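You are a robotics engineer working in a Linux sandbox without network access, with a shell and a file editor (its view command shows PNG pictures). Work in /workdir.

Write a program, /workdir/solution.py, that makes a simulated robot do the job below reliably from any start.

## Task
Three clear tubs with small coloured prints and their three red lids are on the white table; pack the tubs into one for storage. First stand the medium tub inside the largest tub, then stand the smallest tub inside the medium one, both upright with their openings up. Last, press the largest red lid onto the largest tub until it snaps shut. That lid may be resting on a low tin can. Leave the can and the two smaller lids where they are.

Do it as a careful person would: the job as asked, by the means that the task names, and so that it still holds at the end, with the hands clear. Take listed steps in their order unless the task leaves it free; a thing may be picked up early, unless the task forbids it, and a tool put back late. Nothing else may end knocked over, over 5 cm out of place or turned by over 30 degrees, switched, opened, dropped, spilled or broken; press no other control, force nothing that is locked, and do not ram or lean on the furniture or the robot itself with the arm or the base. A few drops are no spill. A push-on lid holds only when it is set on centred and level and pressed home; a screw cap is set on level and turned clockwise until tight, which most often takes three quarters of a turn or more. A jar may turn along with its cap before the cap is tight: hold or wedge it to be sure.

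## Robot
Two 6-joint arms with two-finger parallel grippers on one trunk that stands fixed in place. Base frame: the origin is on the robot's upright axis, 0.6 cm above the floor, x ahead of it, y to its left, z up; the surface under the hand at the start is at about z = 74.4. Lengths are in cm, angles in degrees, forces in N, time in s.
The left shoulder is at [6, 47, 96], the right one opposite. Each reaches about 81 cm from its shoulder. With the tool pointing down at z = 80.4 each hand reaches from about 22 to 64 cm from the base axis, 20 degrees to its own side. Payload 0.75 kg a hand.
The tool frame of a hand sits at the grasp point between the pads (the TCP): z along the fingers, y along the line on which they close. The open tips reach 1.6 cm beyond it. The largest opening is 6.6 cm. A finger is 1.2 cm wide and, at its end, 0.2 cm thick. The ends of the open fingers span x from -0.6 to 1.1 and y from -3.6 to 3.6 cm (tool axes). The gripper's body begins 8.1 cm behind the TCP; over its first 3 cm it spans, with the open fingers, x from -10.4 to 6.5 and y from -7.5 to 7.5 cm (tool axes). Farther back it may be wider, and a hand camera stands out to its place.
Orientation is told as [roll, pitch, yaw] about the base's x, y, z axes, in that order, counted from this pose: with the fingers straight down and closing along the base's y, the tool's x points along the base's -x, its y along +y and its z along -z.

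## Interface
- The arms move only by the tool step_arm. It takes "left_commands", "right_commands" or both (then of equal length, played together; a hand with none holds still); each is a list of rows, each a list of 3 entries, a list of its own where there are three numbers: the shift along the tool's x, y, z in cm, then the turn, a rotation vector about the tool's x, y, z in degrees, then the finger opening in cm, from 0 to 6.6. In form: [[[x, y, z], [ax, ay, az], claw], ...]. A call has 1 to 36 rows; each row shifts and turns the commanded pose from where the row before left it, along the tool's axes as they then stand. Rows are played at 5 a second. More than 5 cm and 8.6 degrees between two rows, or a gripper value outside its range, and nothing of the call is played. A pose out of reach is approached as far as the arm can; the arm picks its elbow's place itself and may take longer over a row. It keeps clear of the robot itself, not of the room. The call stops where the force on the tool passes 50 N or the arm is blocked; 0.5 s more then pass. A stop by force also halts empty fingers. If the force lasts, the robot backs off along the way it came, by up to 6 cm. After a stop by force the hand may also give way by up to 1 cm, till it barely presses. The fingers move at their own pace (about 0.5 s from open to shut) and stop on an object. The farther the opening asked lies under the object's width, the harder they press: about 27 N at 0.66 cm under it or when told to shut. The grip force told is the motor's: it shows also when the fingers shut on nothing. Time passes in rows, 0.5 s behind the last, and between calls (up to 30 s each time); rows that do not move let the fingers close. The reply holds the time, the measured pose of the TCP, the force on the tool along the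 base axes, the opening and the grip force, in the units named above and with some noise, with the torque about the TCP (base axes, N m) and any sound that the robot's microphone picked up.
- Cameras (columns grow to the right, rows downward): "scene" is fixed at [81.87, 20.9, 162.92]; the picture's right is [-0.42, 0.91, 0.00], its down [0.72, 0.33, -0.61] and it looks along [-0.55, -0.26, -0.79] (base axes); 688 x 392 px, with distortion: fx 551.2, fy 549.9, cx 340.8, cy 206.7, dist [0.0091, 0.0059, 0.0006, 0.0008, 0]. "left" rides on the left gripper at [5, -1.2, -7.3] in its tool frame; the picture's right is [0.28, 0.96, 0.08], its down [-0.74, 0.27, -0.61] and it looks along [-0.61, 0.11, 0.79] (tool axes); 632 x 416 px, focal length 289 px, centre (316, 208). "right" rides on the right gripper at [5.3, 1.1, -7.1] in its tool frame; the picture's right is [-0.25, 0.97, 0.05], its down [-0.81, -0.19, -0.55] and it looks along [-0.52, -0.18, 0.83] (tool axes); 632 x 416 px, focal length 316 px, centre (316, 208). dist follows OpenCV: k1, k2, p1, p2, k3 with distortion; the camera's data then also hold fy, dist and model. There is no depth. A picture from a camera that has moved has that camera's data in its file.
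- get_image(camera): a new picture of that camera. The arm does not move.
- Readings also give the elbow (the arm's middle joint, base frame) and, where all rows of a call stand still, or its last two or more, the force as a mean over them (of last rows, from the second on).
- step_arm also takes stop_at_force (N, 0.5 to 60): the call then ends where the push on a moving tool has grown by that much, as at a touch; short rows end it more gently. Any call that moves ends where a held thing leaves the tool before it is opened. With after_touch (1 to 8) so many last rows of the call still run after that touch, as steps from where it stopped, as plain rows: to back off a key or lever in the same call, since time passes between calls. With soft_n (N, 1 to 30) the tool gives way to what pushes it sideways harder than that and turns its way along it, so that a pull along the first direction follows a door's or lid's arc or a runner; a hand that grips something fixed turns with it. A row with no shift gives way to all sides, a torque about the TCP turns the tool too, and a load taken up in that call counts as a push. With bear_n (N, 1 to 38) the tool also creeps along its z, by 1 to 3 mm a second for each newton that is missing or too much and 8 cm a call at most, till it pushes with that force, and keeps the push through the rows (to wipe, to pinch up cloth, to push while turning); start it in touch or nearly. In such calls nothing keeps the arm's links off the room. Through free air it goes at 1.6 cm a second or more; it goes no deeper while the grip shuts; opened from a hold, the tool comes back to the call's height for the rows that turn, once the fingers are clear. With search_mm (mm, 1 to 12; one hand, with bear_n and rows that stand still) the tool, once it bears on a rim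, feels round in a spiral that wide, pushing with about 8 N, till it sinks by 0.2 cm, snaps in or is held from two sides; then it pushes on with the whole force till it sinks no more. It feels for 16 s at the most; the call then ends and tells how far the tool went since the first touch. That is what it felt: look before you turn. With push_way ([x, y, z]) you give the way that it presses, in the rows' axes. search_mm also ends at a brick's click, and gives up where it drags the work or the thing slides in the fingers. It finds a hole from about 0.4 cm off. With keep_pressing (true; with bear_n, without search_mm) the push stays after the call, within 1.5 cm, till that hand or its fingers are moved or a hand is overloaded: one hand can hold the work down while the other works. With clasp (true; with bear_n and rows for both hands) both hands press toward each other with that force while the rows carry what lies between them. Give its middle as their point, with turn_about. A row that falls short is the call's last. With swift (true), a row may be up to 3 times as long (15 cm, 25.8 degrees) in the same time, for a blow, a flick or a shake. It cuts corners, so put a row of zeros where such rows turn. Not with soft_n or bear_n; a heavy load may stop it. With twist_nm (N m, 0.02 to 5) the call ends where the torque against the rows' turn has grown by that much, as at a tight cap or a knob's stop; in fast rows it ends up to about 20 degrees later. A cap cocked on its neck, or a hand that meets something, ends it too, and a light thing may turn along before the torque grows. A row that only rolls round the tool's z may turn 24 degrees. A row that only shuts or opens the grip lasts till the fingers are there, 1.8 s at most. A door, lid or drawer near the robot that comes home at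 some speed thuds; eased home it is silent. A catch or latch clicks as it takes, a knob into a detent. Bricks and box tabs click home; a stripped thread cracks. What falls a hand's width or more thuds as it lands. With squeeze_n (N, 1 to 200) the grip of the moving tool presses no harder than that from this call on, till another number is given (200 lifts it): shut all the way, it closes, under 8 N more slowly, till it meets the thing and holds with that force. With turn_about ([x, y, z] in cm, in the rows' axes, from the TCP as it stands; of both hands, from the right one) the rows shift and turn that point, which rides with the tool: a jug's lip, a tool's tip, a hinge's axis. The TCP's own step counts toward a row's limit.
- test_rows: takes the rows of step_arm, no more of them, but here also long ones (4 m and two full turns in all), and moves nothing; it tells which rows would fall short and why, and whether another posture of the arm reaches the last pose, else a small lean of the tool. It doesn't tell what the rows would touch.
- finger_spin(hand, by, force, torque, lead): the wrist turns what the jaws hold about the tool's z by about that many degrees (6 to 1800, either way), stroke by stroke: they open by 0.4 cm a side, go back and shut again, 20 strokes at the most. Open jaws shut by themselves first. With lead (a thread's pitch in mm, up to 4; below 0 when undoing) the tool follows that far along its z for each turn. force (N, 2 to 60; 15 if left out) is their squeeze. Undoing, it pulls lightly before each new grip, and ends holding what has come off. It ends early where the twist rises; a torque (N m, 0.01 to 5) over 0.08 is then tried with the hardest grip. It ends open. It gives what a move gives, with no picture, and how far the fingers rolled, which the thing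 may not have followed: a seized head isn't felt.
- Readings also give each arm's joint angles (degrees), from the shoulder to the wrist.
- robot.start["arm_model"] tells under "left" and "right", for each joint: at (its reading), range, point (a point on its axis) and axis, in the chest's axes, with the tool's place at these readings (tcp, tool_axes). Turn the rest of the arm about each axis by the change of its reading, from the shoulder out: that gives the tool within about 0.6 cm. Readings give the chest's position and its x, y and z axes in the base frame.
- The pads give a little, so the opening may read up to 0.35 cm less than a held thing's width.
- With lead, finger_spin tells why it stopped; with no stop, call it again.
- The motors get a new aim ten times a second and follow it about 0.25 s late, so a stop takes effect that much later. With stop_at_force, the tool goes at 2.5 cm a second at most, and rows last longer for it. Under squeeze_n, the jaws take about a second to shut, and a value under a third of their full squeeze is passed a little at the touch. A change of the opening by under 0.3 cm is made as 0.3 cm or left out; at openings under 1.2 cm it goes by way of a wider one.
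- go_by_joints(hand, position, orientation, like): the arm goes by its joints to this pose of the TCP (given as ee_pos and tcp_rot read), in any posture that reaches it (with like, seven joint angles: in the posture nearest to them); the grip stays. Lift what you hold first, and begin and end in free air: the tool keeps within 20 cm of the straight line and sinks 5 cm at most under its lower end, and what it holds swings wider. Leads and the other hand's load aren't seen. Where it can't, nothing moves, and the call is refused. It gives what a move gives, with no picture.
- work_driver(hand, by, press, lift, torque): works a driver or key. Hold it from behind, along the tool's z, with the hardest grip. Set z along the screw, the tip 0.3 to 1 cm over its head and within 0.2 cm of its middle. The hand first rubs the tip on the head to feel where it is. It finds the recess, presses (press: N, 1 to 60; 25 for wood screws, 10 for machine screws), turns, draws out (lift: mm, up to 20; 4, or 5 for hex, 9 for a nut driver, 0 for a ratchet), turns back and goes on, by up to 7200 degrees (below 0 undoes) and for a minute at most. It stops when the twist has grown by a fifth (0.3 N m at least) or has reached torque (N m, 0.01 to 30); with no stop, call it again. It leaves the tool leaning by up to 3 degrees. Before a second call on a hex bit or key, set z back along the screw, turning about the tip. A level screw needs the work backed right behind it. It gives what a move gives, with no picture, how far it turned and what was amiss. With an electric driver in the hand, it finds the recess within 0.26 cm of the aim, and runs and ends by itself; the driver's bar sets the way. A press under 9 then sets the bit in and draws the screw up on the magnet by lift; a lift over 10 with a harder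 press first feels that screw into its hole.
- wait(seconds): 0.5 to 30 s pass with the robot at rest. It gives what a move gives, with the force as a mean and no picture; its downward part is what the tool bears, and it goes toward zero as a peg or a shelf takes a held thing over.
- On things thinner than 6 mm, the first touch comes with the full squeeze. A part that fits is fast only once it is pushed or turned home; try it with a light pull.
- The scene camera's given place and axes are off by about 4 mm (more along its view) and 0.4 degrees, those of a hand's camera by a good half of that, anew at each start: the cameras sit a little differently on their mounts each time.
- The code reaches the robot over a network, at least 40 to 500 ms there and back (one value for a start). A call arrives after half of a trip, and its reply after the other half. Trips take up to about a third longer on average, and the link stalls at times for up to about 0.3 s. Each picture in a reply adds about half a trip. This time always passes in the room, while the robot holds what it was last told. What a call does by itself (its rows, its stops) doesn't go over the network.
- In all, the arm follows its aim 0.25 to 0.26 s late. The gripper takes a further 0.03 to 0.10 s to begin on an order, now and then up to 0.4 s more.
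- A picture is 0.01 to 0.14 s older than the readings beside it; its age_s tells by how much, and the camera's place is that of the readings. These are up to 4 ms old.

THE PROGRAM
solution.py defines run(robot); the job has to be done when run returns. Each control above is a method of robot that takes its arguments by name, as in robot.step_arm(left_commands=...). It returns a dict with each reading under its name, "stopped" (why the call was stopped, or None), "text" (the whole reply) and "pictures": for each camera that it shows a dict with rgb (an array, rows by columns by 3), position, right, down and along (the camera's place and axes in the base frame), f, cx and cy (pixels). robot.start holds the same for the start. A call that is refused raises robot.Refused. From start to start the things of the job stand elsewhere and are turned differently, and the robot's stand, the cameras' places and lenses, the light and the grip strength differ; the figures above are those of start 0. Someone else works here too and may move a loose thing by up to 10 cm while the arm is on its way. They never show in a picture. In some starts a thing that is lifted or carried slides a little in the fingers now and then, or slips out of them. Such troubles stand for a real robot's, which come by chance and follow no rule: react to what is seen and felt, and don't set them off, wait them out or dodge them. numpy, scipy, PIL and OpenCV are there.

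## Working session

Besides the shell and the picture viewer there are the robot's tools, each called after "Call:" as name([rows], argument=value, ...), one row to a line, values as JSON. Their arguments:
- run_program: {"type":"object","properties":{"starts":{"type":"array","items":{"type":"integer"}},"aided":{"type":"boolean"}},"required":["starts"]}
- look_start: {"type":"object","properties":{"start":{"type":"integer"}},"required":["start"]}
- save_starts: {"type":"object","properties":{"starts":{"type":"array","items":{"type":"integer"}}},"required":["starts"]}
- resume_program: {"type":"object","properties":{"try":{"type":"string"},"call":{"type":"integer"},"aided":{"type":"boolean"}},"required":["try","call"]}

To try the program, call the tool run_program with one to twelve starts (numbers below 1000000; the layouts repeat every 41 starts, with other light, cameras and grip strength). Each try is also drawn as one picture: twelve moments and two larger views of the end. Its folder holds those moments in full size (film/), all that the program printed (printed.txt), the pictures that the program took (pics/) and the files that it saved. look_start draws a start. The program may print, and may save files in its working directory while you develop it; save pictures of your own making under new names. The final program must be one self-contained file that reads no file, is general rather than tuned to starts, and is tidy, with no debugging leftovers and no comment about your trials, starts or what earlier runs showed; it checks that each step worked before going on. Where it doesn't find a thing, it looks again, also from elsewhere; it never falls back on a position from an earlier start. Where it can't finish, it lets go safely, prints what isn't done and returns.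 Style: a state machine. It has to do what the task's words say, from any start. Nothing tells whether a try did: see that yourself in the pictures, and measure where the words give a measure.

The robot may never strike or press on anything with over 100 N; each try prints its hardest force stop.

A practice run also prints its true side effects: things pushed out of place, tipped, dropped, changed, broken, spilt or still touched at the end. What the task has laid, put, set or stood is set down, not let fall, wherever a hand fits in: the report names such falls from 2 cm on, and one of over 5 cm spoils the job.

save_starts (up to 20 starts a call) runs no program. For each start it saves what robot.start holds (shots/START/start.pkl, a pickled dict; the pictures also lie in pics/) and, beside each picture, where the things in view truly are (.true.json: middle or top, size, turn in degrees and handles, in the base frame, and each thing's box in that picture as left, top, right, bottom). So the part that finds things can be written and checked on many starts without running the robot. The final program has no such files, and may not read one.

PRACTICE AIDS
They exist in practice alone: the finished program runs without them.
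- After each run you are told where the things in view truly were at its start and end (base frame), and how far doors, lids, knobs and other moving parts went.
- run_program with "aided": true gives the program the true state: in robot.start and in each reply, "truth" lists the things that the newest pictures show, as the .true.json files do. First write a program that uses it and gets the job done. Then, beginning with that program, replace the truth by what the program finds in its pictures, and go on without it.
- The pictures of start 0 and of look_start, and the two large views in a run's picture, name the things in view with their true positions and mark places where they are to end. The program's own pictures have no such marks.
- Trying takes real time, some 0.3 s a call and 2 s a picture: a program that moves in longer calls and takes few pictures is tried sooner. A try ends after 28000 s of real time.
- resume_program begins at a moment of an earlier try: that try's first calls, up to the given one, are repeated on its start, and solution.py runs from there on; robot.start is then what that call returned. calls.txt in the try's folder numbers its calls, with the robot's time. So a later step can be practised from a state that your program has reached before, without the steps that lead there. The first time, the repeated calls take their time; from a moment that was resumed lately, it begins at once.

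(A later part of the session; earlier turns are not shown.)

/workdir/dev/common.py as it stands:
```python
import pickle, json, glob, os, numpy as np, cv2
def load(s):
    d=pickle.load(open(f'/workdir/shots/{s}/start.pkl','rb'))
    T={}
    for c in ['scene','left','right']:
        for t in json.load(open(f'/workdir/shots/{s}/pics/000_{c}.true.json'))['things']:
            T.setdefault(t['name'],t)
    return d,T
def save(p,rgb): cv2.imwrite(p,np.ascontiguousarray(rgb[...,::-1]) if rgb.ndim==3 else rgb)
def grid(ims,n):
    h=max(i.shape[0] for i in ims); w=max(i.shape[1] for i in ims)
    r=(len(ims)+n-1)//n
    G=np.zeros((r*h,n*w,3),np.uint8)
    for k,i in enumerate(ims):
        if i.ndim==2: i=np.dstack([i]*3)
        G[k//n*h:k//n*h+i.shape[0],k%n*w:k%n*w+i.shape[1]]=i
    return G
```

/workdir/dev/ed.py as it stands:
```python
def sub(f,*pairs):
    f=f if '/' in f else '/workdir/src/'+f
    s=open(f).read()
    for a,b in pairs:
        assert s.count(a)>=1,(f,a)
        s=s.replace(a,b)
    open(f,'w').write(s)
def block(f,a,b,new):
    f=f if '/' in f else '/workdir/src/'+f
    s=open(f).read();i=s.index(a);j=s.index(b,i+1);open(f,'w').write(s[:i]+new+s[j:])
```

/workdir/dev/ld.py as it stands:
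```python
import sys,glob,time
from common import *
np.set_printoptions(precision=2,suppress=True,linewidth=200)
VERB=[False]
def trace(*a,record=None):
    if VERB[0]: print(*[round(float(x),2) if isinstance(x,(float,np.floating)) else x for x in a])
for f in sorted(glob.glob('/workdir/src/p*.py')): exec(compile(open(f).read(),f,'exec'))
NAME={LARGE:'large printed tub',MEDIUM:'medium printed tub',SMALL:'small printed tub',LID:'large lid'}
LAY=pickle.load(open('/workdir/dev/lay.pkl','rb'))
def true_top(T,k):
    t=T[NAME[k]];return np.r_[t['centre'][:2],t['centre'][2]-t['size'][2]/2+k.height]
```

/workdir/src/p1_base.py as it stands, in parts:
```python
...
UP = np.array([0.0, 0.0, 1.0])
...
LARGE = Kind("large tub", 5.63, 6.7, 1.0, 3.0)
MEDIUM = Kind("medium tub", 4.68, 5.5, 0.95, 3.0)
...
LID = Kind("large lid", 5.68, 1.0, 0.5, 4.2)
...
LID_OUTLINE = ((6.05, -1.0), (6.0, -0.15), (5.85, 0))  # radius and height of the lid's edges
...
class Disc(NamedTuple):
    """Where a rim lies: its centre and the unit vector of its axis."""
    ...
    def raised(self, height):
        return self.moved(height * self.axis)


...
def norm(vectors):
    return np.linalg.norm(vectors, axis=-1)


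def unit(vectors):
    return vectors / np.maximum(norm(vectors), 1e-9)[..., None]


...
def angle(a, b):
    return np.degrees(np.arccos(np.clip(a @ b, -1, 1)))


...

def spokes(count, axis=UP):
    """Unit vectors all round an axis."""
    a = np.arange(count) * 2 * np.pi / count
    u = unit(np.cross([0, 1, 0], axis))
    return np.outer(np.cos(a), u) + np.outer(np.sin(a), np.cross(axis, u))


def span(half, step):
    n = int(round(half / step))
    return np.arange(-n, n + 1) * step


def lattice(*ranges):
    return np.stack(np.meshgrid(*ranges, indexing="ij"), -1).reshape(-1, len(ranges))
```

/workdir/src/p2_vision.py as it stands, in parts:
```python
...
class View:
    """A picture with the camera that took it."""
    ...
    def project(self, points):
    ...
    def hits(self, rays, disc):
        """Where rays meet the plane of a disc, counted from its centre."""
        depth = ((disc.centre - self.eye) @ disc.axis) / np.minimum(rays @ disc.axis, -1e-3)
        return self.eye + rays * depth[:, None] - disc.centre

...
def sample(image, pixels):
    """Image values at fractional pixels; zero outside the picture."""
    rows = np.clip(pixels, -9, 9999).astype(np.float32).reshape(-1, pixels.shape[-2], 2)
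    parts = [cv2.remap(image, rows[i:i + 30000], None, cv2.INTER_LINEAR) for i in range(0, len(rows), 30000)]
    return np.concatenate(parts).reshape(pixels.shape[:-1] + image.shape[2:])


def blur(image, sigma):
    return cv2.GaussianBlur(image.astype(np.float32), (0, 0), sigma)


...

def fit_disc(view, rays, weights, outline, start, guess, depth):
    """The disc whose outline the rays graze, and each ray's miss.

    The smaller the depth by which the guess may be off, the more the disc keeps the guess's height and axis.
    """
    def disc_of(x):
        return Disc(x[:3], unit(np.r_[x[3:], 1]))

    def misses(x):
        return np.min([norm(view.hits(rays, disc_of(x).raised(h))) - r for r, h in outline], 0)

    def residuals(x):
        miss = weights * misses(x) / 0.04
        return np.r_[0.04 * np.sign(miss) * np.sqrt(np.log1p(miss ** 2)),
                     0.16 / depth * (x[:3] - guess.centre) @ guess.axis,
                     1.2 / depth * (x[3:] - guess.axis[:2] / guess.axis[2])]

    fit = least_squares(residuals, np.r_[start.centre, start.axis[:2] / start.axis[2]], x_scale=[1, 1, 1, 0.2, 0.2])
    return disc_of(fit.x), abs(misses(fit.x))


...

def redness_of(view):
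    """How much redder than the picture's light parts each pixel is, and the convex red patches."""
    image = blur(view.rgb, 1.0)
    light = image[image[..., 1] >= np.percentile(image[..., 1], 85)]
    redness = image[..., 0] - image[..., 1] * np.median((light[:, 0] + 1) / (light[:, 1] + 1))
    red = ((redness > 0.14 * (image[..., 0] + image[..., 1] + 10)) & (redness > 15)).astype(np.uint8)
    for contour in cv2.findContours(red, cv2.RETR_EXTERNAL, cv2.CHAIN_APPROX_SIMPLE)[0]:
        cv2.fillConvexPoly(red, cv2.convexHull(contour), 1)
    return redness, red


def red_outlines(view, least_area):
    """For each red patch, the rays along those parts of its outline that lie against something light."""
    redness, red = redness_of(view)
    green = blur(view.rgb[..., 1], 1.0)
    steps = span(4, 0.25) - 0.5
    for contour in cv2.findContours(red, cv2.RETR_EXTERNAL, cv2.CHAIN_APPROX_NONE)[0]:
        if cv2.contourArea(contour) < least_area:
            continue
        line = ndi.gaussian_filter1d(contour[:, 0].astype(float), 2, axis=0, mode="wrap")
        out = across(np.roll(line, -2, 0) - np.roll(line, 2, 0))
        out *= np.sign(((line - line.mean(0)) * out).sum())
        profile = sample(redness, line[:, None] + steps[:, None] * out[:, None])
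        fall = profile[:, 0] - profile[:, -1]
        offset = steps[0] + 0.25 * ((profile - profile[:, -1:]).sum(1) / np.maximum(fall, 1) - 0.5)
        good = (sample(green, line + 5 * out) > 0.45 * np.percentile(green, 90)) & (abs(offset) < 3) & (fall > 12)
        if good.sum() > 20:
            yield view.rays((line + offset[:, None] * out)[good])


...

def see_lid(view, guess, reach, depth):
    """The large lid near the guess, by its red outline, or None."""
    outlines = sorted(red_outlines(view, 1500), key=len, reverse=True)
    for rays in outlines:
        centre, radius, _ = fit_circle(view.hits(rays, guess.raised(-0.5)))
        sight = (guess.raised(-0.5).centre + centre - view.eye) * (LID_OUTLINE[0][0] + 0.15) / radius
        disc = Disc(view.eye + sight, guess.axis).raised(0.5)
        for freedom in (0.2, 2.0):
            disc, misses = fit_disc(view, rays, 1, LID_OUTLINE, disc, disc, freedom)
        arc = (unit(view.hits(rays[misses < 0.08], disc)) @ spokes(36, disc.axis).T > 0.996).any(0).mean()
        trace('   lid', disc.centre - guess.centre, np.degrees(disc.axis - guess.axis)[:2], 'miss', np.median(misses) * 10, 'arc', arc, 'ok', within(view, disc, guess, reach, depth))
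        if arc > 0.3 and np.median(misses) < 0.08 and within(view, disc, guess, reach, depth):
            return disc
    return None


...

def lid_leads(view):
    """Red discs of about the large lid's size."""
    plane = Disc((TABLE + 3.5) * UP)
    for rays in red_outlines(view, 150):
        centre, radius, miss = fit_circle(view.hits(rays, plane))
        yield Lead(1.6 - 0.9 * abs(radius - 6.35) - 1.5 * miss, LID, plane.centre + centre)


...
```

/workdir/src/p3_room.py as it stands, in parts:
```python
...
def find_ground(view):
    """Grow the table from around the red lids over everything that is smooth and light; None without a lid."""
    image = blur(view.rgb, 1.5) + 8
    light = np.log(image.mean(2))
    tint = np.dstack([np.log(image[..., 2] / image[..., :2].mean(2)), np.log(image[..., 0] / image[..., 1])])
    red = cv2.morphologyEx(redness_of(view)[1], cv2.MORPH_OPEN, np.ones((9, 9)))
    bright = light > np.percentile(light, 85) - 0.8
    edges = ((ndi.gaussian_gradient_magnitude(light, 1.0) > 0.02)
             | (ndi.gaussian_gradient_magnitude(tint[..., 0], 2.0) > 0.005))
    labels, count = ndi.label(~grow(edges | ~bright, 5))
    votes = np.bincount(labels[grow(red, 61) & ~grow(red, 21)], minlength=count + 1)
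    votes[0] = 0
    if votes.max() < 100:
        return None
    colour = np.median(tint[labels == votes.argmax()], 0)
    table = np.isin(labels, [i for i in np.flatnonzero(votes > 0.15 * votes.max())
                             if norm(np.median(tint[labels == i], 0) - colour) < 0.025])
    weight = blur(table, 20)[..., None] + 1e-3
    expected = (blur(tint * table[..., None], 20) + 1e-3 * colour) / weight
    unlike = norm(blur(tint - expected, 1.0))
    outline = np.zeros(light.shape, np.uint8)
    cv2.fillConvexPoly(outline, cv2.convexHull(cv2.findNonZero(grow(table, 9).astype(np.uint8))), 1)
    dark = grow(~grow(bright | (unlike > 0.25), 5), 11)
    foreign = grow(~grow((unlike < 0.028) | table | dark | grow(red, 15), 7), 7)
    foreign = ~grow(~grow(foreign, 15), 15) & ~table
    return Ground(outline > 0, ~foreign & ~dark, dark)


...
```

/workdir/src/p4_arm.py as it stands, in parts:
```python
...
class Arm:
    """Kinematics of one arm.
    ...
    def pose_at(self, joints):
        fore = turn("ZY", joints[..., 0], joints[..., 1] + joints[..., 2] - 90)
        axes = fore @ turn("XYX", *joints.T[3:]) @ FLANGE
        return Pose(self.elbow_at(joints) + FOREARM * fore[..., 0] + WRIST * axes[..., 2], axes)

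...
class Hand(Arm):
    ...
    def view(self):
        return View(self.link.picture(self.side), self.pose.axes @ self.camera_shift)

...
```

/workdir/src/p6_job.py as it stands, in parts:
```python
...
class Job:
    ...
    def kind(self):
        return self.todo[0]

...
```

View /workdir/dev/t.png

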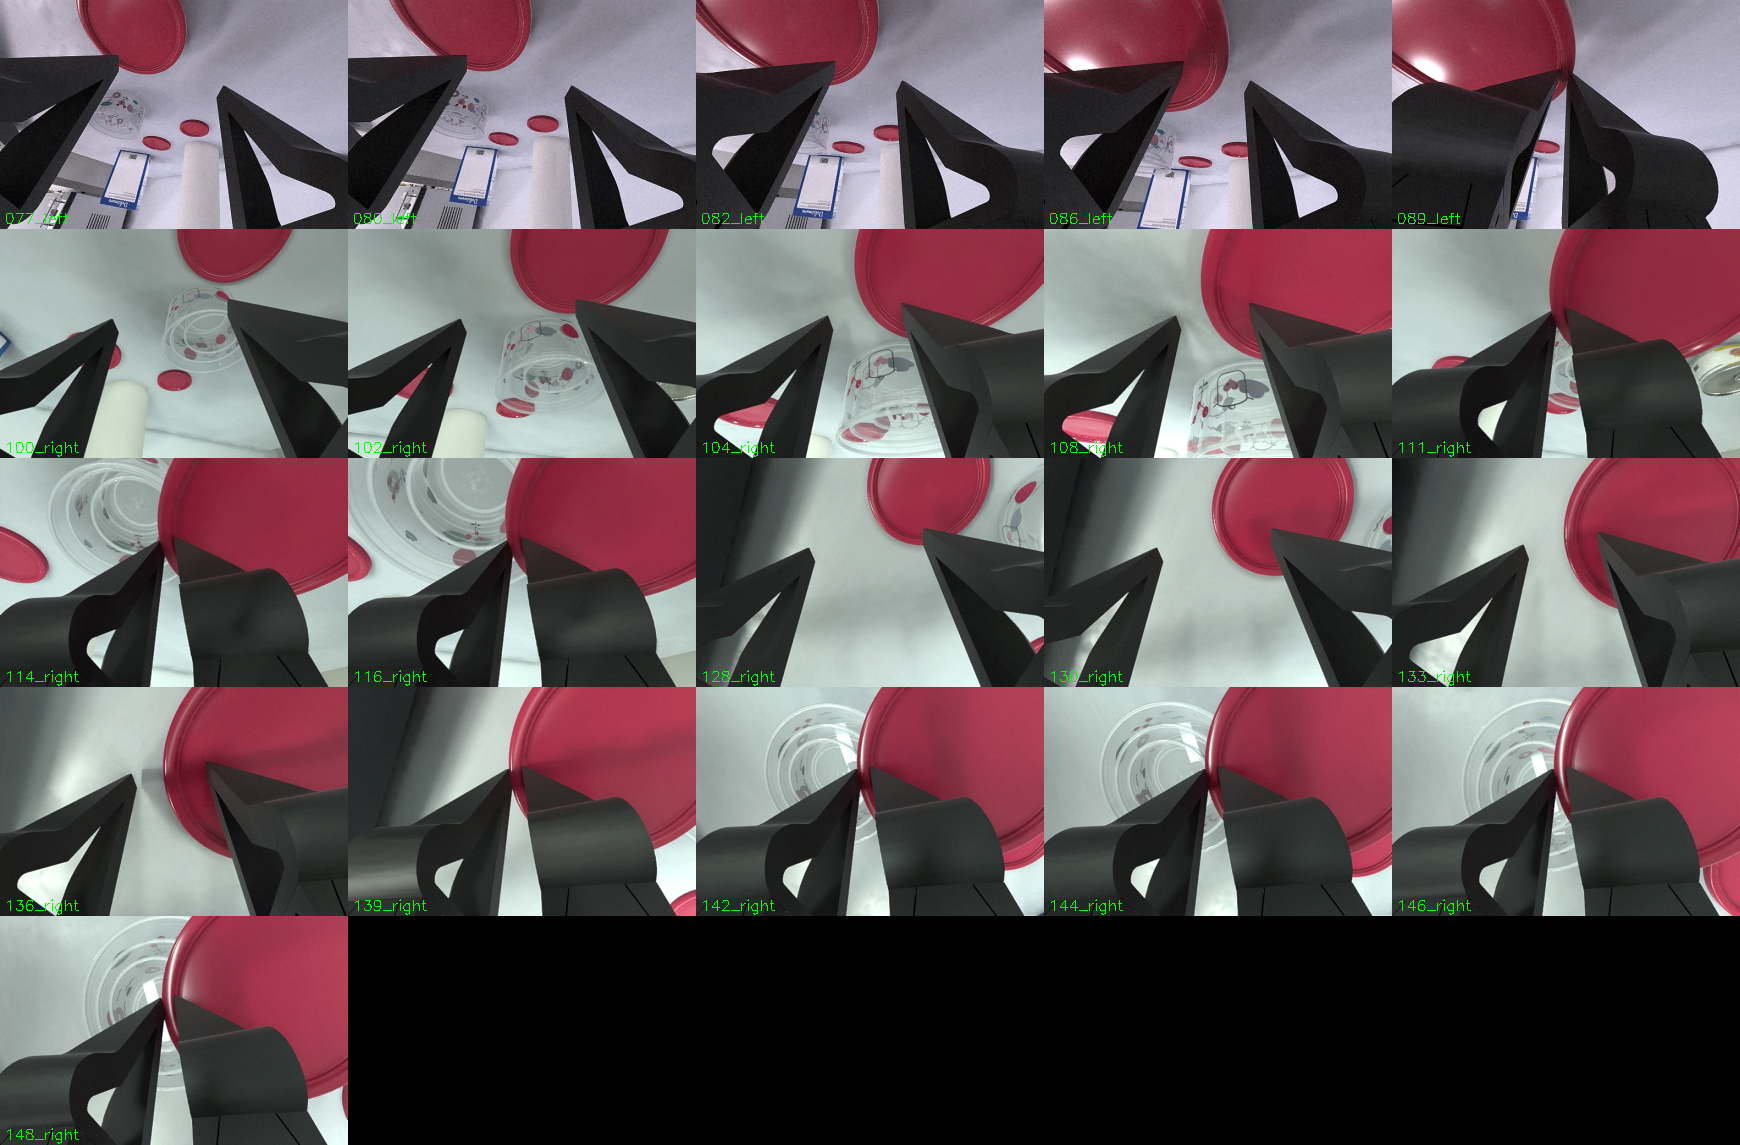

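```bash
cd /workdir; cat runs/013_start10/printed.txt | cut -c1-300; tail -5 runs/013_start3/calls.txt | cut -c1-200; grep -n "get_image" runs/013_start3/calls.txt | cut -c1-80 | tail -14; cp -r src dev/src_v1
cat > dev/e1.py <<'EOF'
from ed import *
sub('p1_base.py',('''def spokes(count, axis=UP):
    """Unit vectors all round an axis."""
    a = np.arange(count) * 2 * np.pi / count
    u = unit(np.cross([0, 1, 0], axis))
    return np.outer(np.cos(a), u) + np.outer(np.sin(a), np.cross(axis, u))
''','''def spokes(count, axis=UP):
    """Unit vectors all round an axis, or round each of many."""
    a = np.arange(count)[:, None] * 2 * np.pi / count
    u = unit(np.cross([0, 1, 0], axis))
    return np.cos(a) * u[..., None, :] + np.sin(a) * np.cross(axis, u)[..., None, :]
'''))
block('p2_vision.py','def fit_disc(','def redness_of(','''class Leeway(NamedTuple):
    """How far a thing may be from where it is expected: sideways, in height and in tilt."""
    reach: float
    depth: float
    tilt: float


class RimFinder:
    """Finds a tub's rim in a close view, as a thin bright ring."""

    def __init__(self, view, kind, guess):
        self.view, self.guess = view, guess
        self.scale = view.focal[0] / norm(guess.centre - view.eye)  # pixels per cm
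        self.edges = np.array([[kind.radius, 0.0]])
        light = blur(view.rgb[..., 1], 1.5)
        self.light = (light > 0.5 * np.percentile(light, 88)).astype(np.float32)
        self.prepare()

    def prepare(self):
        grey = np.log(self.view.rgb.mean(2) + 20)
        self.clear = cv2.erode(self.light, np.ones((9, 9)), borderValue=0)
        self.images = blur(grey, max(0.8, 0.09 * self.scale)), blur(grey, max(0.7, 0.05 * self.scale))

    def outline(self, centres, axes, ways):
        return centres + ways * self.edges[0, 0]

    def evidence(self, points, ways, fine):
        """How strongly the picture shows the outline at these points (1 is plain), and whether they are in sight."""
        flank = max(0.3, 2.5 / self.scale)
        pixels = [self.view.project(points + k * flank * ways) for k in (-1, 0, 1)]
        inner, crest, outer = (sample(self.images[fine], p) for p in pixels)
        seen = sample(self.clear, pixels[0]) * sample(self.clear, pixels[2])
        return (2 * crest - inner - outer - 0.6 * abs(inner - outer)) * seen / 0.04, seen

    def votes(self, centres, axes):
        ways = spokes(48, axes)
        return np.tanh(self.evidence(self.outline(centres[:, None], axes[:, None], ways), ways, 0)[0]).clip(-0.2, 1).mean(1)

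    def fit(self, rays, weights, start, leeway, pivot):
        """The disc whose edges the rays graze, drawn to the guess's height at the pivot and to its axis."""
        def disc_of(x):
            return Disc(x[:3], unit(np.r_[x[3:], 1]))

        def misses(x):
            return np.min([norm(self.view.hits(rays, disc_of(x).raised(h))) - r for r, h in self.edges], 0)

        def residuals(x):
            miss = weights * misses(x) / 0.04
            return np.r_[0.55 * np.sign(miss) * np.sqrt(np.log1p(miss ** 2)),
                         (x[:3] - pivot) @ disc_of(x).axis / (0.4 * leeway.depth),
                         (x[3:] - self.guess.axis[:2] / self.guess.axis[2]) / np.radians(0.5 * leeway.tilt)]

        x = least_squares(residuals, np.r_[start.centre, start.axis[:2] / start.axis[2]], x_scale=[1, 1, 1, 0.2, 0.2],
                          ftol=1e-4).x
        return disc_of(x), abs(misses(x))

    def refine(self, disc, leeway, pivot):
        """The share of the outline in sight that the picture bears out, and the disc fitted to it."""
        for half in (0.45, 0.3, 0.2, 0.15):
            ways, steps = spokes(180, disc.axis)[:, None], span(half, 0.015)
            points = self.outline(*disc, ways) + steps[:, None] * ways
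            strength, seen = self.evidence(points, ways, 1)
            strength = ndi.gaussian_filter1d(np.clip(strength, -1, 10), 2, axis=0, mode="wrap")
            best, strength, seen = strength.argmax(1), strength.max(1), seen[:, len(steps) // 2] > 0.9
            good = (best > 0) & (best < len(steps) - 1) & (strength > 0.1) & (seen | (half > 0.25))
            if good.sum() < 18:
                return 0.0, disc
            weights = np.sqrt(np.clip(strength[good], 0, 1))
            disc, misses = self.fit(points[good, best[good]] - self.view.eye, weights, disc, leeway, pivot)
        return weights[misses < 0.06].sum() / max(seen.sum(), self.LEAST_ARC / 2), disc

    LEAST_ARC = 120

    def find(self, centres, axes, leeway, pivot):
        """The disc that the best of these candidates lead to, or None."""
        parts = np.array_split(np.arange(len(centres)), len(centres) // 4000 + 1)
        votes = np.concatenate([self.votes(centres[part], axes[part]) for part in parts])
        found, least = [], 0.6 * votes.max()
        while len(found) < 5 and votes.max() > max(least, 0.03):
            best = votes.argmax()
            score, disc = self.refine(Disc(centres[best], axes[best]), leeway, pivot)
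            stray = np.hypot((disc.centre - pivot) @ disc.axis / leeway.depth, angle(disc.axis, self.guess.axis) / leeway.tilt)
            found.append((score - 0.1 * stray ** 2, disc))
            trace('   cand', disc.centre - self.guess.centre, np.degrees(disc.axis - self.guess.axis)[:2], 'score', score, 'stray', stray, 'vote', votes[best])
            votes[norm(centres - centres[best]) < 0.6] = 0
            if found[-1][0] > 0.88:
                break
        score, disc = max(found, key=lambda f: f[0], default=(0, None))
        trace('   found', score, record=('score', score))
        return disc if score > 0.5 else None


class LidFinder(RimFinder):
    """Finds the large lid in a close view, as a step from red to something light."""
    LEAST_ARC = 80

    def prepare(self):
        redness, red = redness_of(self.view)
        green = blur(self.view.rgb[..., 1], 1.0)
        self.edges = np.array(LID_OUTLINE)
        self.clear = cv2.erode(self.light * (1 - red), np.ones((3, 3)), borderValue=0)
        self.matt = cv2.erode((green < 0.75 * np.percentile(green, 88)) * red.astype(np.float32), np.ones((3, 3)), borderValue=0)
        self.images = blur(red, 0.1 * self.scale), blur(redness, 0.03 * self.scale) / 25

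    def outline(self, centres, axes, ways):
        wall_in_sight = ((self.view.eye - centres) * ways).sum(-1) > self.edges[0, 0] + 0.5
        edge = np.where(wall_in_sight[..., None], self.edges[0], self.edges[1])
        return centres + ways * edge[..., :1] + axes * edge[..., 1:]

    def evidence(self, points, ways, fine):
        flank = 0.06 if fine else 0.2
        inner, outer = (sample(self.images[fine], self.view.project(points + k * ways)) for k in (-flank, flank))
        seen = (sample(self.clear, self.view.project(points + 0.35 * ways))
                * sample(self.matt, self.view.project(points - 0.25 * ways)))
        return (inner - outer) * seen, seen


def finder(view, kind, guess):
    return (LidFinder if kind is LID else RimFinder)(view, kind, guess)


def see(view, kind, guess, leeway):
    """The disc of a thing that lies near the guess, or None."""
    sight = (guess.centre - view.eye) / abs(guess.centre - view.eye)[2]
    steps = lattice(span(leeway.reach, 0.15), span(leeway.reach, 0.15), span(leeway.depth, min(0.4, leeway.depth / 2)))
    centres = guess.centre + steps * [1, 1, 0] + steps[:, 2:] * sight
    return finder(view, kind, guess).find(centres, np.broadcast_to(guess.axis, centres.shape), leeway, guess.centre)


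def see_held(view, kind, guess, pinch):
    """The disc of a thing that may have turned a little about the point at which it is pinched, or None."""
    turns = Rot.from_rotvec(lattice(*[span(12, 1.5)] * 3), degrees=True)
    return finder(view, kind, guess).find(pinch + turns.apply(guess.centre - pinch), turns.apply(guess.axis),
                                          Leeway(0.0, 0.6 * kind.bite, 10.0), pinch)


''')
block('p2_vision.py','def see_lid(','def lid_leads(','')
sub('p2_vision.py',('''    red = ((redness > 0.14 * (image[..., 0] + image[..., 1] + 10)) & (redness > 15)).astype(np.uint8)
    for contour in cv2.findContours(red, cv2.RETR_EXTERNAL, cv2.CHAIN_APPROX_SIMPLE)[0]:
        cv2.fillConvexPoly(red, cv2.convexHull(contour), 1)
    return redness, red
''','''    return redness, ((redness > 0.14 * (image[..., 0] + image[..., 1] + 10)) & (redness > 15)).astype(np.uint8)


def convex(mask):
    """The mask with each patch filled out to its convex hull."""
    filled = np.zeros_like(mask)
    for contour in cv2.findContours(mask, cv2.RETR_EXTERNAL, cv2.CHAIN_APPROX_SIMPLE)[0]:
        cv2.fillConvexPoly(filled, cv2.convexHull(contour), 1)
    return filled
'''),('each pixel is, and the convex red patches.','each pixel is, and a mask of the plainly red ones.'),
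('for contour in cv2.findContours(red, cv2.RETR_EXTERNAL, cv2.CHAIN_APPROX_NONE)','for contour in cv2.findContours(convex(red), cv2.RETR_EXTERNAL, cv2.CHAIN_APPROX_NONE)'))
sub('p3_room.py',('cv2.morphologyEx(redness_of(view)[1],','cv2.morphologyEx(convex(redness_of(view)[1]),'))
EOF
cd dev; python3 e1.py
cat > c1.py <<'EOF'
from ld import *
for run in sys.argv[1:]:
    R=pickle.load(open(f'/workdir/runs/{run}/rec.pkl','rb'))
    V=[r[1] for r in R if r[0]=='view'];K={k.name:k for k in NAME};held=None
    for r in R:
        if r[0]!='see': continue
        _,n,name,g,reach,depth,res,T=r;v=View.__new__(View);v.__dict__.update(V[n]);g=Disc(*g);k=K[name]
        S=[];C=[]
        def trace(*a,record=None):
            if record: S.append(record[1])
            else: C.append(round(float(a[4]),2))
        import ld;ld.trace=trace
        t0=time.time()
        if (reach,depth)==(1.2,1.2):
            # pinch: the rim point nearest to the fingertips (approx. from the view)
            if held is None or held[0]!=k: held=(k,(g.centre-v.eye)@v.axes,g.axis@v.axes)
            g=Disc(v.eye+v.axes@held[1],v.axes@held[2])
            lag=[x for x in R[:R.index(r) if 0 else [id(x) for x in R].index(id(r))] if x[0]=='lag'][-1]
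            P=min((Arm(np.array([6,s*47,96.])).pose_at(lag[4]) for s in (1,-1)),key=lambda p:norm(p.place-v.eye))
            pts=g.centre+spokes(360,g.axis)*k.radius;pinch=pts[norm(pts-P.place-P.axes@[.27,0,1.2]).argmin()]
            d=see_held(v,k,g,pinch);tag='HELD'
        else:
            if k is not LARGE and not(k is MEDIUM and depth==.3): held=None
            d=see(v,k,g,Leeway(reach,depth,min(8,5*depth)));tag=f'{reach},{depth}'
        f=lambda d:'None' if d is None else f'{d[0]-g.centre} {np.degrees(d[1]-g.axis)[:2].round(1)}'
        print(n,name[:1]+name[-3:],tag,f(d),'%.2f'%S[-1],C if len(C)>1 else '','| old',f(res),'%.1fs'%(time.time()-t0))
EOF
python3 c1.py 013_start10
```

```text
carry: the left arm stopped in row 18 (left hand): the held thing left the tool; the commanded pose is now the measured one
lay_lid: the large tub is not seen where it was
lay_lid: the large tub is not seen where it was
Not done: the large lid is not snapped on
98 138.7 s test_rows
99 140.2 s step_arm
100 140.3 s get_image
101 142.6 s step_arm
102 144.2 s step_arm
66:66 104.6 s get_image
69:69 108.9 s get_image
71:71 110.5 s get_image
73:73 112.6 s get_image
76:76 116.0 s get_image
79:79 119.3 s get_image
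81:81 123.0 s get_image
83:83 124.7 s get_image
85:85 126.5 s get_image
87:87 128.1 s get_image
89:89 129.8 s get_image
94:94 134.8 s get_image
96:96 136.5 s get_image
100:100 140.3 s get_image
4 mtub 4.5,2.0 [-0.04 -0.25 -0.24] [ 0.2 -0.2] 1.00  | old [-0.04 -0.25 -0.25] [ 0.2 -0.3] 0.3s
5 mtub 1.5,1.0 [ 0.15 -0.03 -0.09] [ 0.4 -0.1] 1.00  | old [ 0.14 -0.04 -0.08] [ 0.2 -0.1] 0.0s
6 mtub 1.0,0.6 [ 0.07 -0.06 -0.03] [0.1 0.1] 1.00  | old [ 0.04 -0.07 -0.  ] [0.1 0.3] 0.0s
7 mtub HELD [ 0.27  0.11 -0.32] [-1.3  3.4] 0.65 [0.67, 0.67] | old [ 0.32  0.13 -0.38] [-1.   2.8] 0.1s
8 mtub HELD [ 0.23  0.14 -0.32] [-1.4  3.5] 0.55 [0.57, 0.48] | old [ 0.28  0.16 -0.37] [-2.5  3.4] 0.1s
8 ltub 4.5,2.0 [ 0.09  0.03 -0.46] [-0.3  0.3] 0.97  | old [ 0.08  0.02 -0.46] [-0.4  0.1] 0.3s
9 mtub HELD None 0.48 [0.5, 0.47, 0.5, 0.35] | old None 0.1s
9 ltub 1.5,1.0 [ 0.08 -0.02 -0.01] [0.6 0.1] 1.00  | old [ 0.08 -0.03 -0.01] [ 0.6 -0. ] 0.0s
10 mtub HELD [ 0.27  0.18 -0.44] [-2.8  3.4] 0.59 [0.58, 0.62, 0.38, 0.62] | old [ 0.34  0.22 -0.53] [-2.6  2.7] 0.1s
10 ltub 1,0.4 [-0.06 -0.13  0.1 ] [ 0.3 -0.4] 0.89  | old [-0.06 -0.13  0.09] [ 0.3 -0.6] 0.0s
11 mtub HELD [ 0.29  0.15 -0.68] [-4.   6.6] 0.77 [0.83, 0.56, 0.47] | old [ 0.23  0.15 -0.43] [-2.5  3.9] 0.1s
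12 mtub HELD [ 0.2   0.15 -0.43] [-2.7  3.9] 0.78 [0.8, 0.7, 0.48] | old [ 0.19  0.12 -0.38] [-2.9  4.4] 0.1s
13 ltub 2.5,1.0 [-0.12 -0.32  0.15] [ 0.1 -0.4] 1.00  | old [-0.12 -0.33  0.15] [ 0.  -0.5] 0.1s
13 mtub 1.8,0.6 [-0.4   0.34  0.04] [-0.6  0.1] 0.99  | old [-0.42  0.33  0.07] [-0.9  0.3] 0.0s
14 stub 4.5,2.0 [ 0.06 -0.04 -0.84] [ 1.2 -1.4] 0.98  | old [ 0.1  -0.01 -0.92] [ 2.2 -1.9] 0.3s
15 stub 1.5,1.0 [ 0.06 -0.07  0.09] [-1.6  0. ] 0.96  | old [ 0.09 -0.04  0.04] [-0.8 -0.3] 0.0s
16 stub 1.0,0.6 [ 0.04 -0.06  0.02] [-0.9 -0.1] 0.99  | old [ 0.02 -0.07  0.03] [-1.3 -0. ] 0.0s
17 stub HELD [ 0.26  0.3  -0.36] [-2.1  2.6] 0.78 [0.81, 0.56, 0.56] | old [ 0.26  0.34 -0.44] [-1.4  2. ] 0.1s
18 stub HELD [ 0.25  0.14 -0.16] [-0.3  2.8] 0.83 [0.83, 0.78, 0.83, 0.83] | old [ 0.24  0.15 -0.31] [0.7 4.2] 0.1s
18 ltub 4.5,2.0 [ 0.1   0.13 -0.17] [-0.5  0.9] 1.00  | old [ 0.1   0.14 -0.17] [-0.5  1. ] 0.3s
19 stub HELD [ 0.25  0.14 -0.24] [-0.   4.6] 0.80 [0.82, 0.75, 0.6] | old [ 0.25  0.15 -0.26] [0.4 4.3] 0.1s
19 ltub 1.5,1.0 [ 0.05 -0.05  0.02] [ 0.1 -0.5] 0.98  | old [ 0.06 -0.06  0.02] [ 0.2 -0.6] 0.0s
19 mtub 0.9,0.3 [-0.36  0.38 -0.02] [-0.1  0.2] 0.95  | old [-0.36  0.38 -0.02] [-0.2  0.2] 0.0s
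20 stub HELD [ 0.26  0.14 -0.22] [-1.9  5.3] 0.88 [0.91, 0.53] | old [ 0.26  0.12 -0.19] [-2.1  5.5] 0.1s
20 ltub 1,0.4 [-0.09 -0.09  0.07] [-0.1  0.3] 0.90 [0.88, 0.83, 0.9] | old [-0.09 -0.09  0.07] [0.1 0.4] 0.1s
21 stub HELD [ 0.25  0.13 -0.23] [-1.6  5.5] 0.88 [0.91, 0.62] | old [ 0.24  0.09 -0.16] [-2.1  6. ] 0.1s
22 stub HELD [ 0.27  0.16 -0.27] [-2.  5.] 0.93  | old [ 0.26  0.13 -0.23] [-2.3  5.4] 0.1s
23 ltub 2.5,1.0 [-0.12 -0.09  0.1 ] [-0.1 -0.3] 1.00  | old [-0.13 -0.09  0.11] [-0.2 -0.2] 0.1s
23 stub 1.8,0.6 [-0.37  0.7  -0.04] [ 0.9 -0.4] 0.99  | old [-0.35  0.7  -0.05] [ 1.4 -0.4] 0.0s
24 llid 4.5,3.7 [ 1.1  -0.54  0.78] [-4.1  1.1] 0.89  | old [ 1.07 -0.47  0.75] [-4.7  2.5] 0.8s
25 llid 1.5,1.0 [-0.2   0.25  0.11] [-0.3 -1. ] 0.94  | old [-0.33  0.45  0.27] [-2.  -1.1] 0.1s
26 llid 1.0,0.6 [-0.23 -0.01 -0.11] [ 0.5 -0.3] 0.95  | old [-0.23 -0.08 -0.05] [ 1.  -1.8] 0.0s
27 llid 1,0.6 [-0.22 -0.02 -0.05] [0.6 0.2] 0.94  | old [ 0.21 -0.59 -0.53] [2.3 2.9] 0.0s
28 llid HELD None 0.42 [0.43, 0.36, 0.43, 0.43, 0.43] | old None 0.2s
30 llid 4.5,3.7 [-1.72 -0.17 -2.96] [0.4 0.4] 0.93  | old [-1.65 -0.15 -3.1 ] [ 1.  -0.7] 0.8s
31 llid 1.5,1.0 [ 0.22 -0.02  0.01] [0.2 0.3] 0.99  | old [ 0.22 -0.01  0.02] [0.3 0.6] 0.1s
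32 llid 1.0,0.6 [ 0.1  -0.03 -0.02] [-0.1  0. ] 0.99  | old [ 0.12 -0.02 -0.05] [-0.  -0.3] 0.0s
33 llid 1,0.6 [0.13 0.1  0.01] [ 0.  -0.6] 0.99  | old [ 0.21  0.1  -0.09] [-0.1 -2. ] 0.0s
34 llid HELD [ 0.2   0.1  -0.17] [-0.8  1. ] 0.84 [0.84, 0.78, 0.8, 0.78, 0.82] | old [ 0.39  0.14 -0.37] [ 0.3 -0.7] 0.2s
35 llid HELD [0.17 0.06 0.13] [-1.1 -3.1] 0.84 [0.84, 0.5, 0.84, 0.84, 0.86] | old [ 0.37  0.09 -0.05] [ 0.1 -4.8] 0.2s
35 ltub 4.5,2.0 [ 1.51  1.51 -1.25] [9.1 1. ] 0.67 [0.52, 0.83, 0.63, 0.61, 0.59] | old [ 2.15  1.12 -1.54] [-1.6 -6.7] 0.4s
36 llid HELD [ 0.14 -0.    0.4 ] [ 2.8 -3.1] 0.82 [0.84, 0.51, 0.82, 0.82, 0.53] | old None 0.2s
36 ltub 1.0,1.0 [ 0.72 -1.36 -0.01] [-0.7  1.1] 0.62 [0.39, 0.61, 0.62, 0.39, 0.9] | old None 0.1s
38 llid 4.5,3.7 [-0.32  0.28  0.18] [-1.8 -1.2] 0.98  | old [-0.33  0.3   0.21] [-1.7 -0.6] 0.8s
39 llid 1.5,1.0 [ 0.12 -0.04 -0.05] [ 0.1 -0. ] 0.99  | old [ 0.11 -0.04 -0.05] [ 0.  -0.1] 0.0s
40 llid 1.0,0.6 [ 0.08 -0.06  0.02] [-0.1  0.1] 1.00  | old [ 0.05 -0.05 -0.03] [-1.7  0.5] 0.0s
41 llid 1,0.6 [-0.01 -0.1  -0.04] [ 0.1 -0.2] 0.99  | old [ 0.   -0.1   0.02] [ 0.4 -0.9] 0.0s
42 llid HELD [-0.21  0.09 -0.2 ] [1.8 0.8] 0.89 [0.87, 0.89] | old None 0.1s
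43 llid HELD None 0.40 [0.47, 0.47, 0.0, 0.0, 0.0] | old None 0.1s
43 ltub 4.5,2.0 [ 0.21 -0.31 -0.4 ] [0.1 1.1] 0.99  | old [ 0.19 -0.29 -0.42] [0.  1.6] 0.3s
44 llid HELD None 0.30 [0.44, 0.0, 0.0, 0.0, 0.0] | old [0.16 0.66 0.55] [ 4.6 17.1] 0.1s
44 ltub 1.0,1.0 [ 0.03 -0.   -0.05] [ 0.3 -0. ] 1.00  | old [ 0.03  0.   -0.05] [0.4 0.1] 0.0s
45 llid HELD None -0.00 [0.0, 0.0, 0.0, 0.0, 0.0] | old None 0.1s
45 ltub 1.0,0.4 [-0.48 -0.03  0.12] [-0.1 -0.7] 0.88  | old [-0.49 -0.04  0.11] [-0.2 -0.9] 0.0s
46 llid HELD None 0.45 [0.48, 0.0, 0.48, 0.0, 0.46] | old None 0.1s
46 ltub 1.0,0.25 None 0.40 [0.34, 0.41, 0.25, 0.3, 0.3] | old None 0.1s
```

```bash
cd /workdir/dev; cat > c2.py <<'EOF'
from ld import *
# c2.py run n,n,n : crops of recorded views
run=sys.argv[1];R=pickle.load(open(f'/workdir/runs/{run}/rec.pkl','rb'));V=[r[1] for r in R if r[0]=='view'];ims=[]
for n in map(int,sys.argv[2].split(',')):
    v=View.__new__(View);v.__dict__.update(V[n]);i=np.clip(v.rgb*200./np.percentile(v.rgb,90),0,255).astype(np.uint8)
    if len(sys.argv)>3:
        f=LidFinder(v,LID,Disc(v.eye-11*UP));i=i.copy()
        for m,c in ((f.clear,(0,255,0)),(f.matt,(0,0,255))):
            cv2.drawContours(i,cv2.findContours((m>.5).astype(np.uint8),cv2.RETR_LIST,cv2.CHAIN_APPROX_NONE)[0],-1,c,1)
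    ims.append(i)
save('t.png',grid(ims,3))
EOF
python3 c2.py 013_start10 28,44,35,36,46,9 m
```

```text
(no output)
```

View /workdir/dev/t.png

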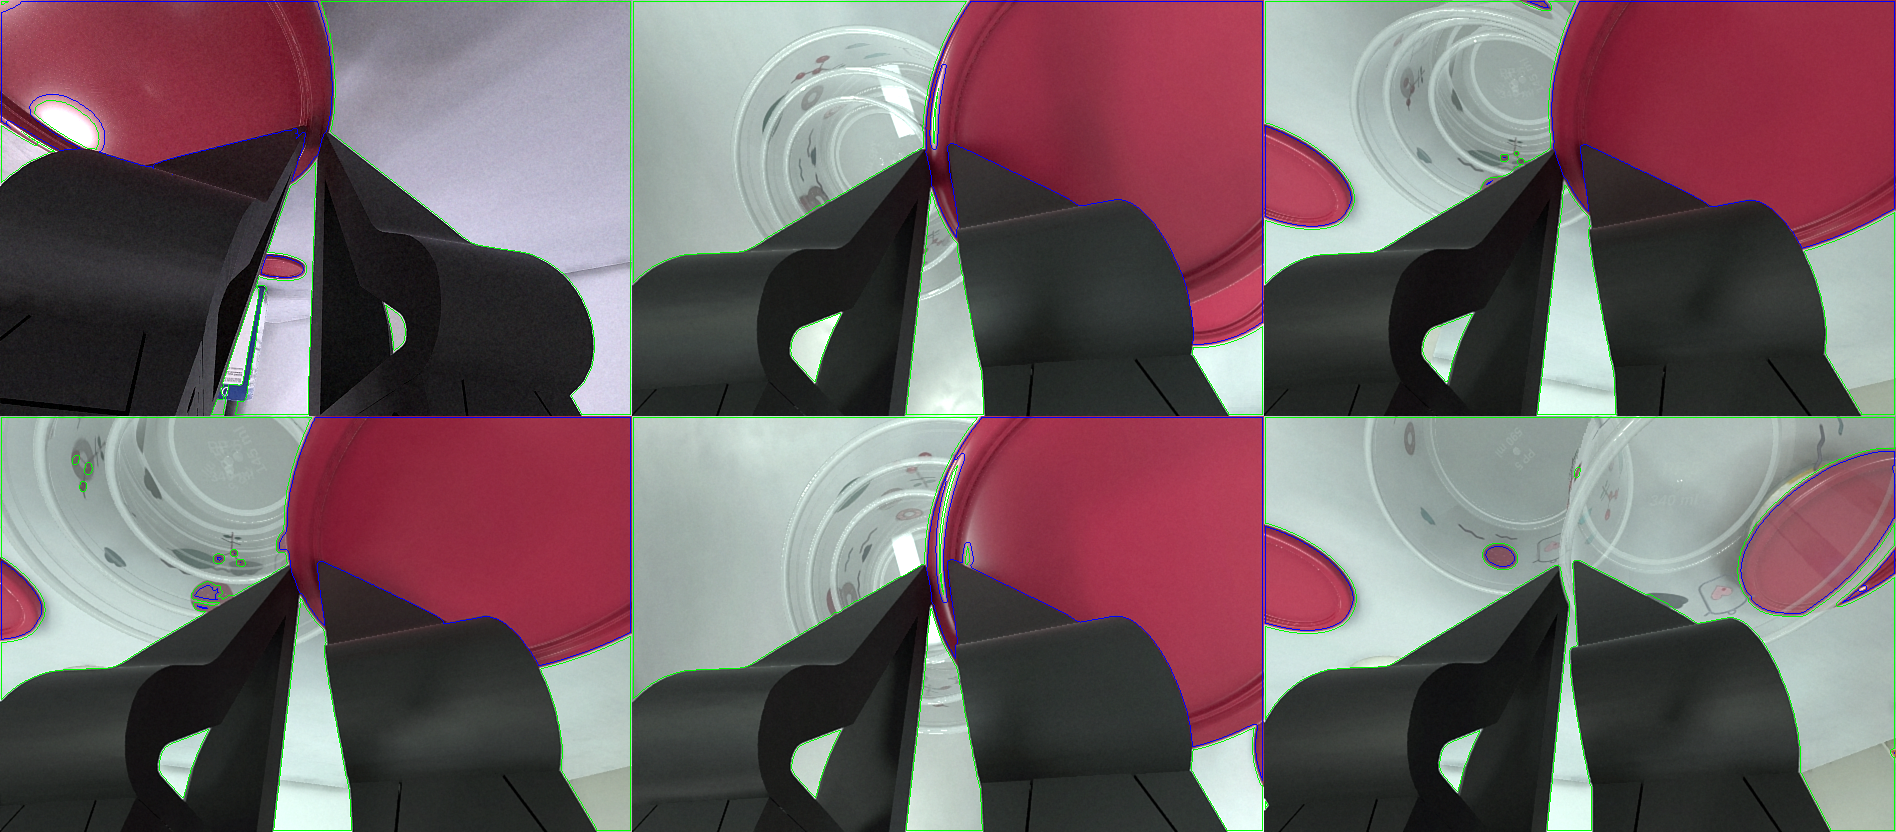

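```bash
cd /workdir/dev; cat > c3.py <<'EOF'
from ld import *
import ld
# c3.py run view kind [reach depth tilt]: draw all candidates
run=sys.argv[1];R=pickle.load(open(f'/workdir/runs/{run}/rec.pkl','rb'));V=[r[1] for r in R if r[0]=='view'];K={k.name:k for k in NAME};ims=[]
VERB[0]=True
for n in map(int,sys.argv[2].split(',')):
  for r in R:
    if r[0]=='see' and r[1]==n and r[2].startswith(sys.argv[3]):
        v=View.__new__(View);v.__dict__.update(V[n]);k=K[r[2]];g=Disc(*r[3]);C=[]
        o=RimFinder.refine
        def ref(s,*a):
            x=o(s,*a);C.append(x);return x
        RimFinder.refine=ref
        d=see(v,k,g,Leeway(*map(float,sys.argv[4:7]))) if len(sys.argv)>4 else (see(v,k,g,Leeway(*r[4])) if r[5] is None else see_held(v,k,g,r[5]));RimFinder.refine=o
        t=r[-1].get(NAME[k]);print(n,'guess',g,'true',t and (t['centre'],t['tilt']))
        gr=v.rgb.astype(np.float32);i=np.clip((gr-blur(gr,12))*3*200/np.percentile(gr,90)+gr*140/np.percentile(gr,90),0,255).astype(np.uint8);i=cv2.resize(i,None,fx=1.5,fy=1.5)
        for (s,c),col in zip(C+[(0,g)],[(255,0,0),(0,200,0),(0,0,255),(255,255,0),(255,0,255),(255,128,0),(0,0,0),(99,99,0)][:len(C)]+[(0,255,255)]):
            for p in v.project(c.centre+spokes(60,c.axis)*(6 if k is LID else k.radius)): cv2.circle(i,tuple(np.clip((p+.5)*1.5-.5,-99,9999).round().astype(int).tolist()),1,col,-1)
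        ims.append(i)
save('t.png',grid(ims,2))
EOF
python3 c3.py 013_start10 35,46,43,44 'large tub' 4.5 2 8
```

```text
   cand [ 2.01  1.24 -1.41] [-0.81 -4.49] score 0.52 stray 0.96 vote 0.26
   cand [ 1.51  1.51 -1.25] [9.09 1.04] score 0.83 stray 1.25 vote 0.26
   cand [ 2.02  0.45 -1.07] [ 0.35 -1.81] score 0.63 stray 0.59 vote 0.25
   cand [1.57 0.81 0.05] [0.19 3.94] score 0.61 stray 0.5 vote 0.24
   cand [1.45 0.9  0.26] [1.07 3.53] score 0.59 stray 0.49 vote 0.22
   found 0.67
35 guess Disc(centre=array([44.68, -2.54, 81.33]), axis=array([-0., -0.,  1.])) true ([46.3, -1.7, 78.0], 0)
   cand [-1.42  0.7  -0.08] [ 1.13 -2.06] score 0.85 stray 0.3 vote 0.29
   cand [-2.49  0.16 -1.89] [-10.63  -3.68] score 0.78 stray 1.58 vote 0.28
   cand [-1.46  0.72 -0.1 ] [ 0.58 -1.87] score 0.82 stray 0.25 vote 0.26
   cand [-2.33  1.93 -0.92] [-6.34  7.81] score 0.94 stray 1.28 vote 0.23
   cand [-2.48  0.16 -1.89] [-10.46  -3.69] score 0.77 stray 1.57 vote 0.23
   found 0.84
46 guess Disc(centre=array([46.13, -1.92, 81.34]), axis=array([0.  , 0.01, 1.  ])) true ([44.5, -0.9, 78.0], 0)
   cand [ 0.21 -0.31 -0.4 ] [0.14 1.14] score 1.0 stray 0.25 vote 0.43
   found 0.99
43 guess Disc(centre=array([46.4, -1.6, 81.7]), axis=array([0., 0., 1.])) true ([46.6, -1.6, 78.0], 0)
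   cand [ 0.03 -0.   -0.05] [ 0.32 -0.04] score 1.0 stray 0.05 vote 0.42
   found 1.0
44 guess Disc(centre=array([46.59, -1.89, 81.28]), axis=array([0.  , 0.03, 1.  ])) true ([46.6, -1.6, 78.0], 0)
```

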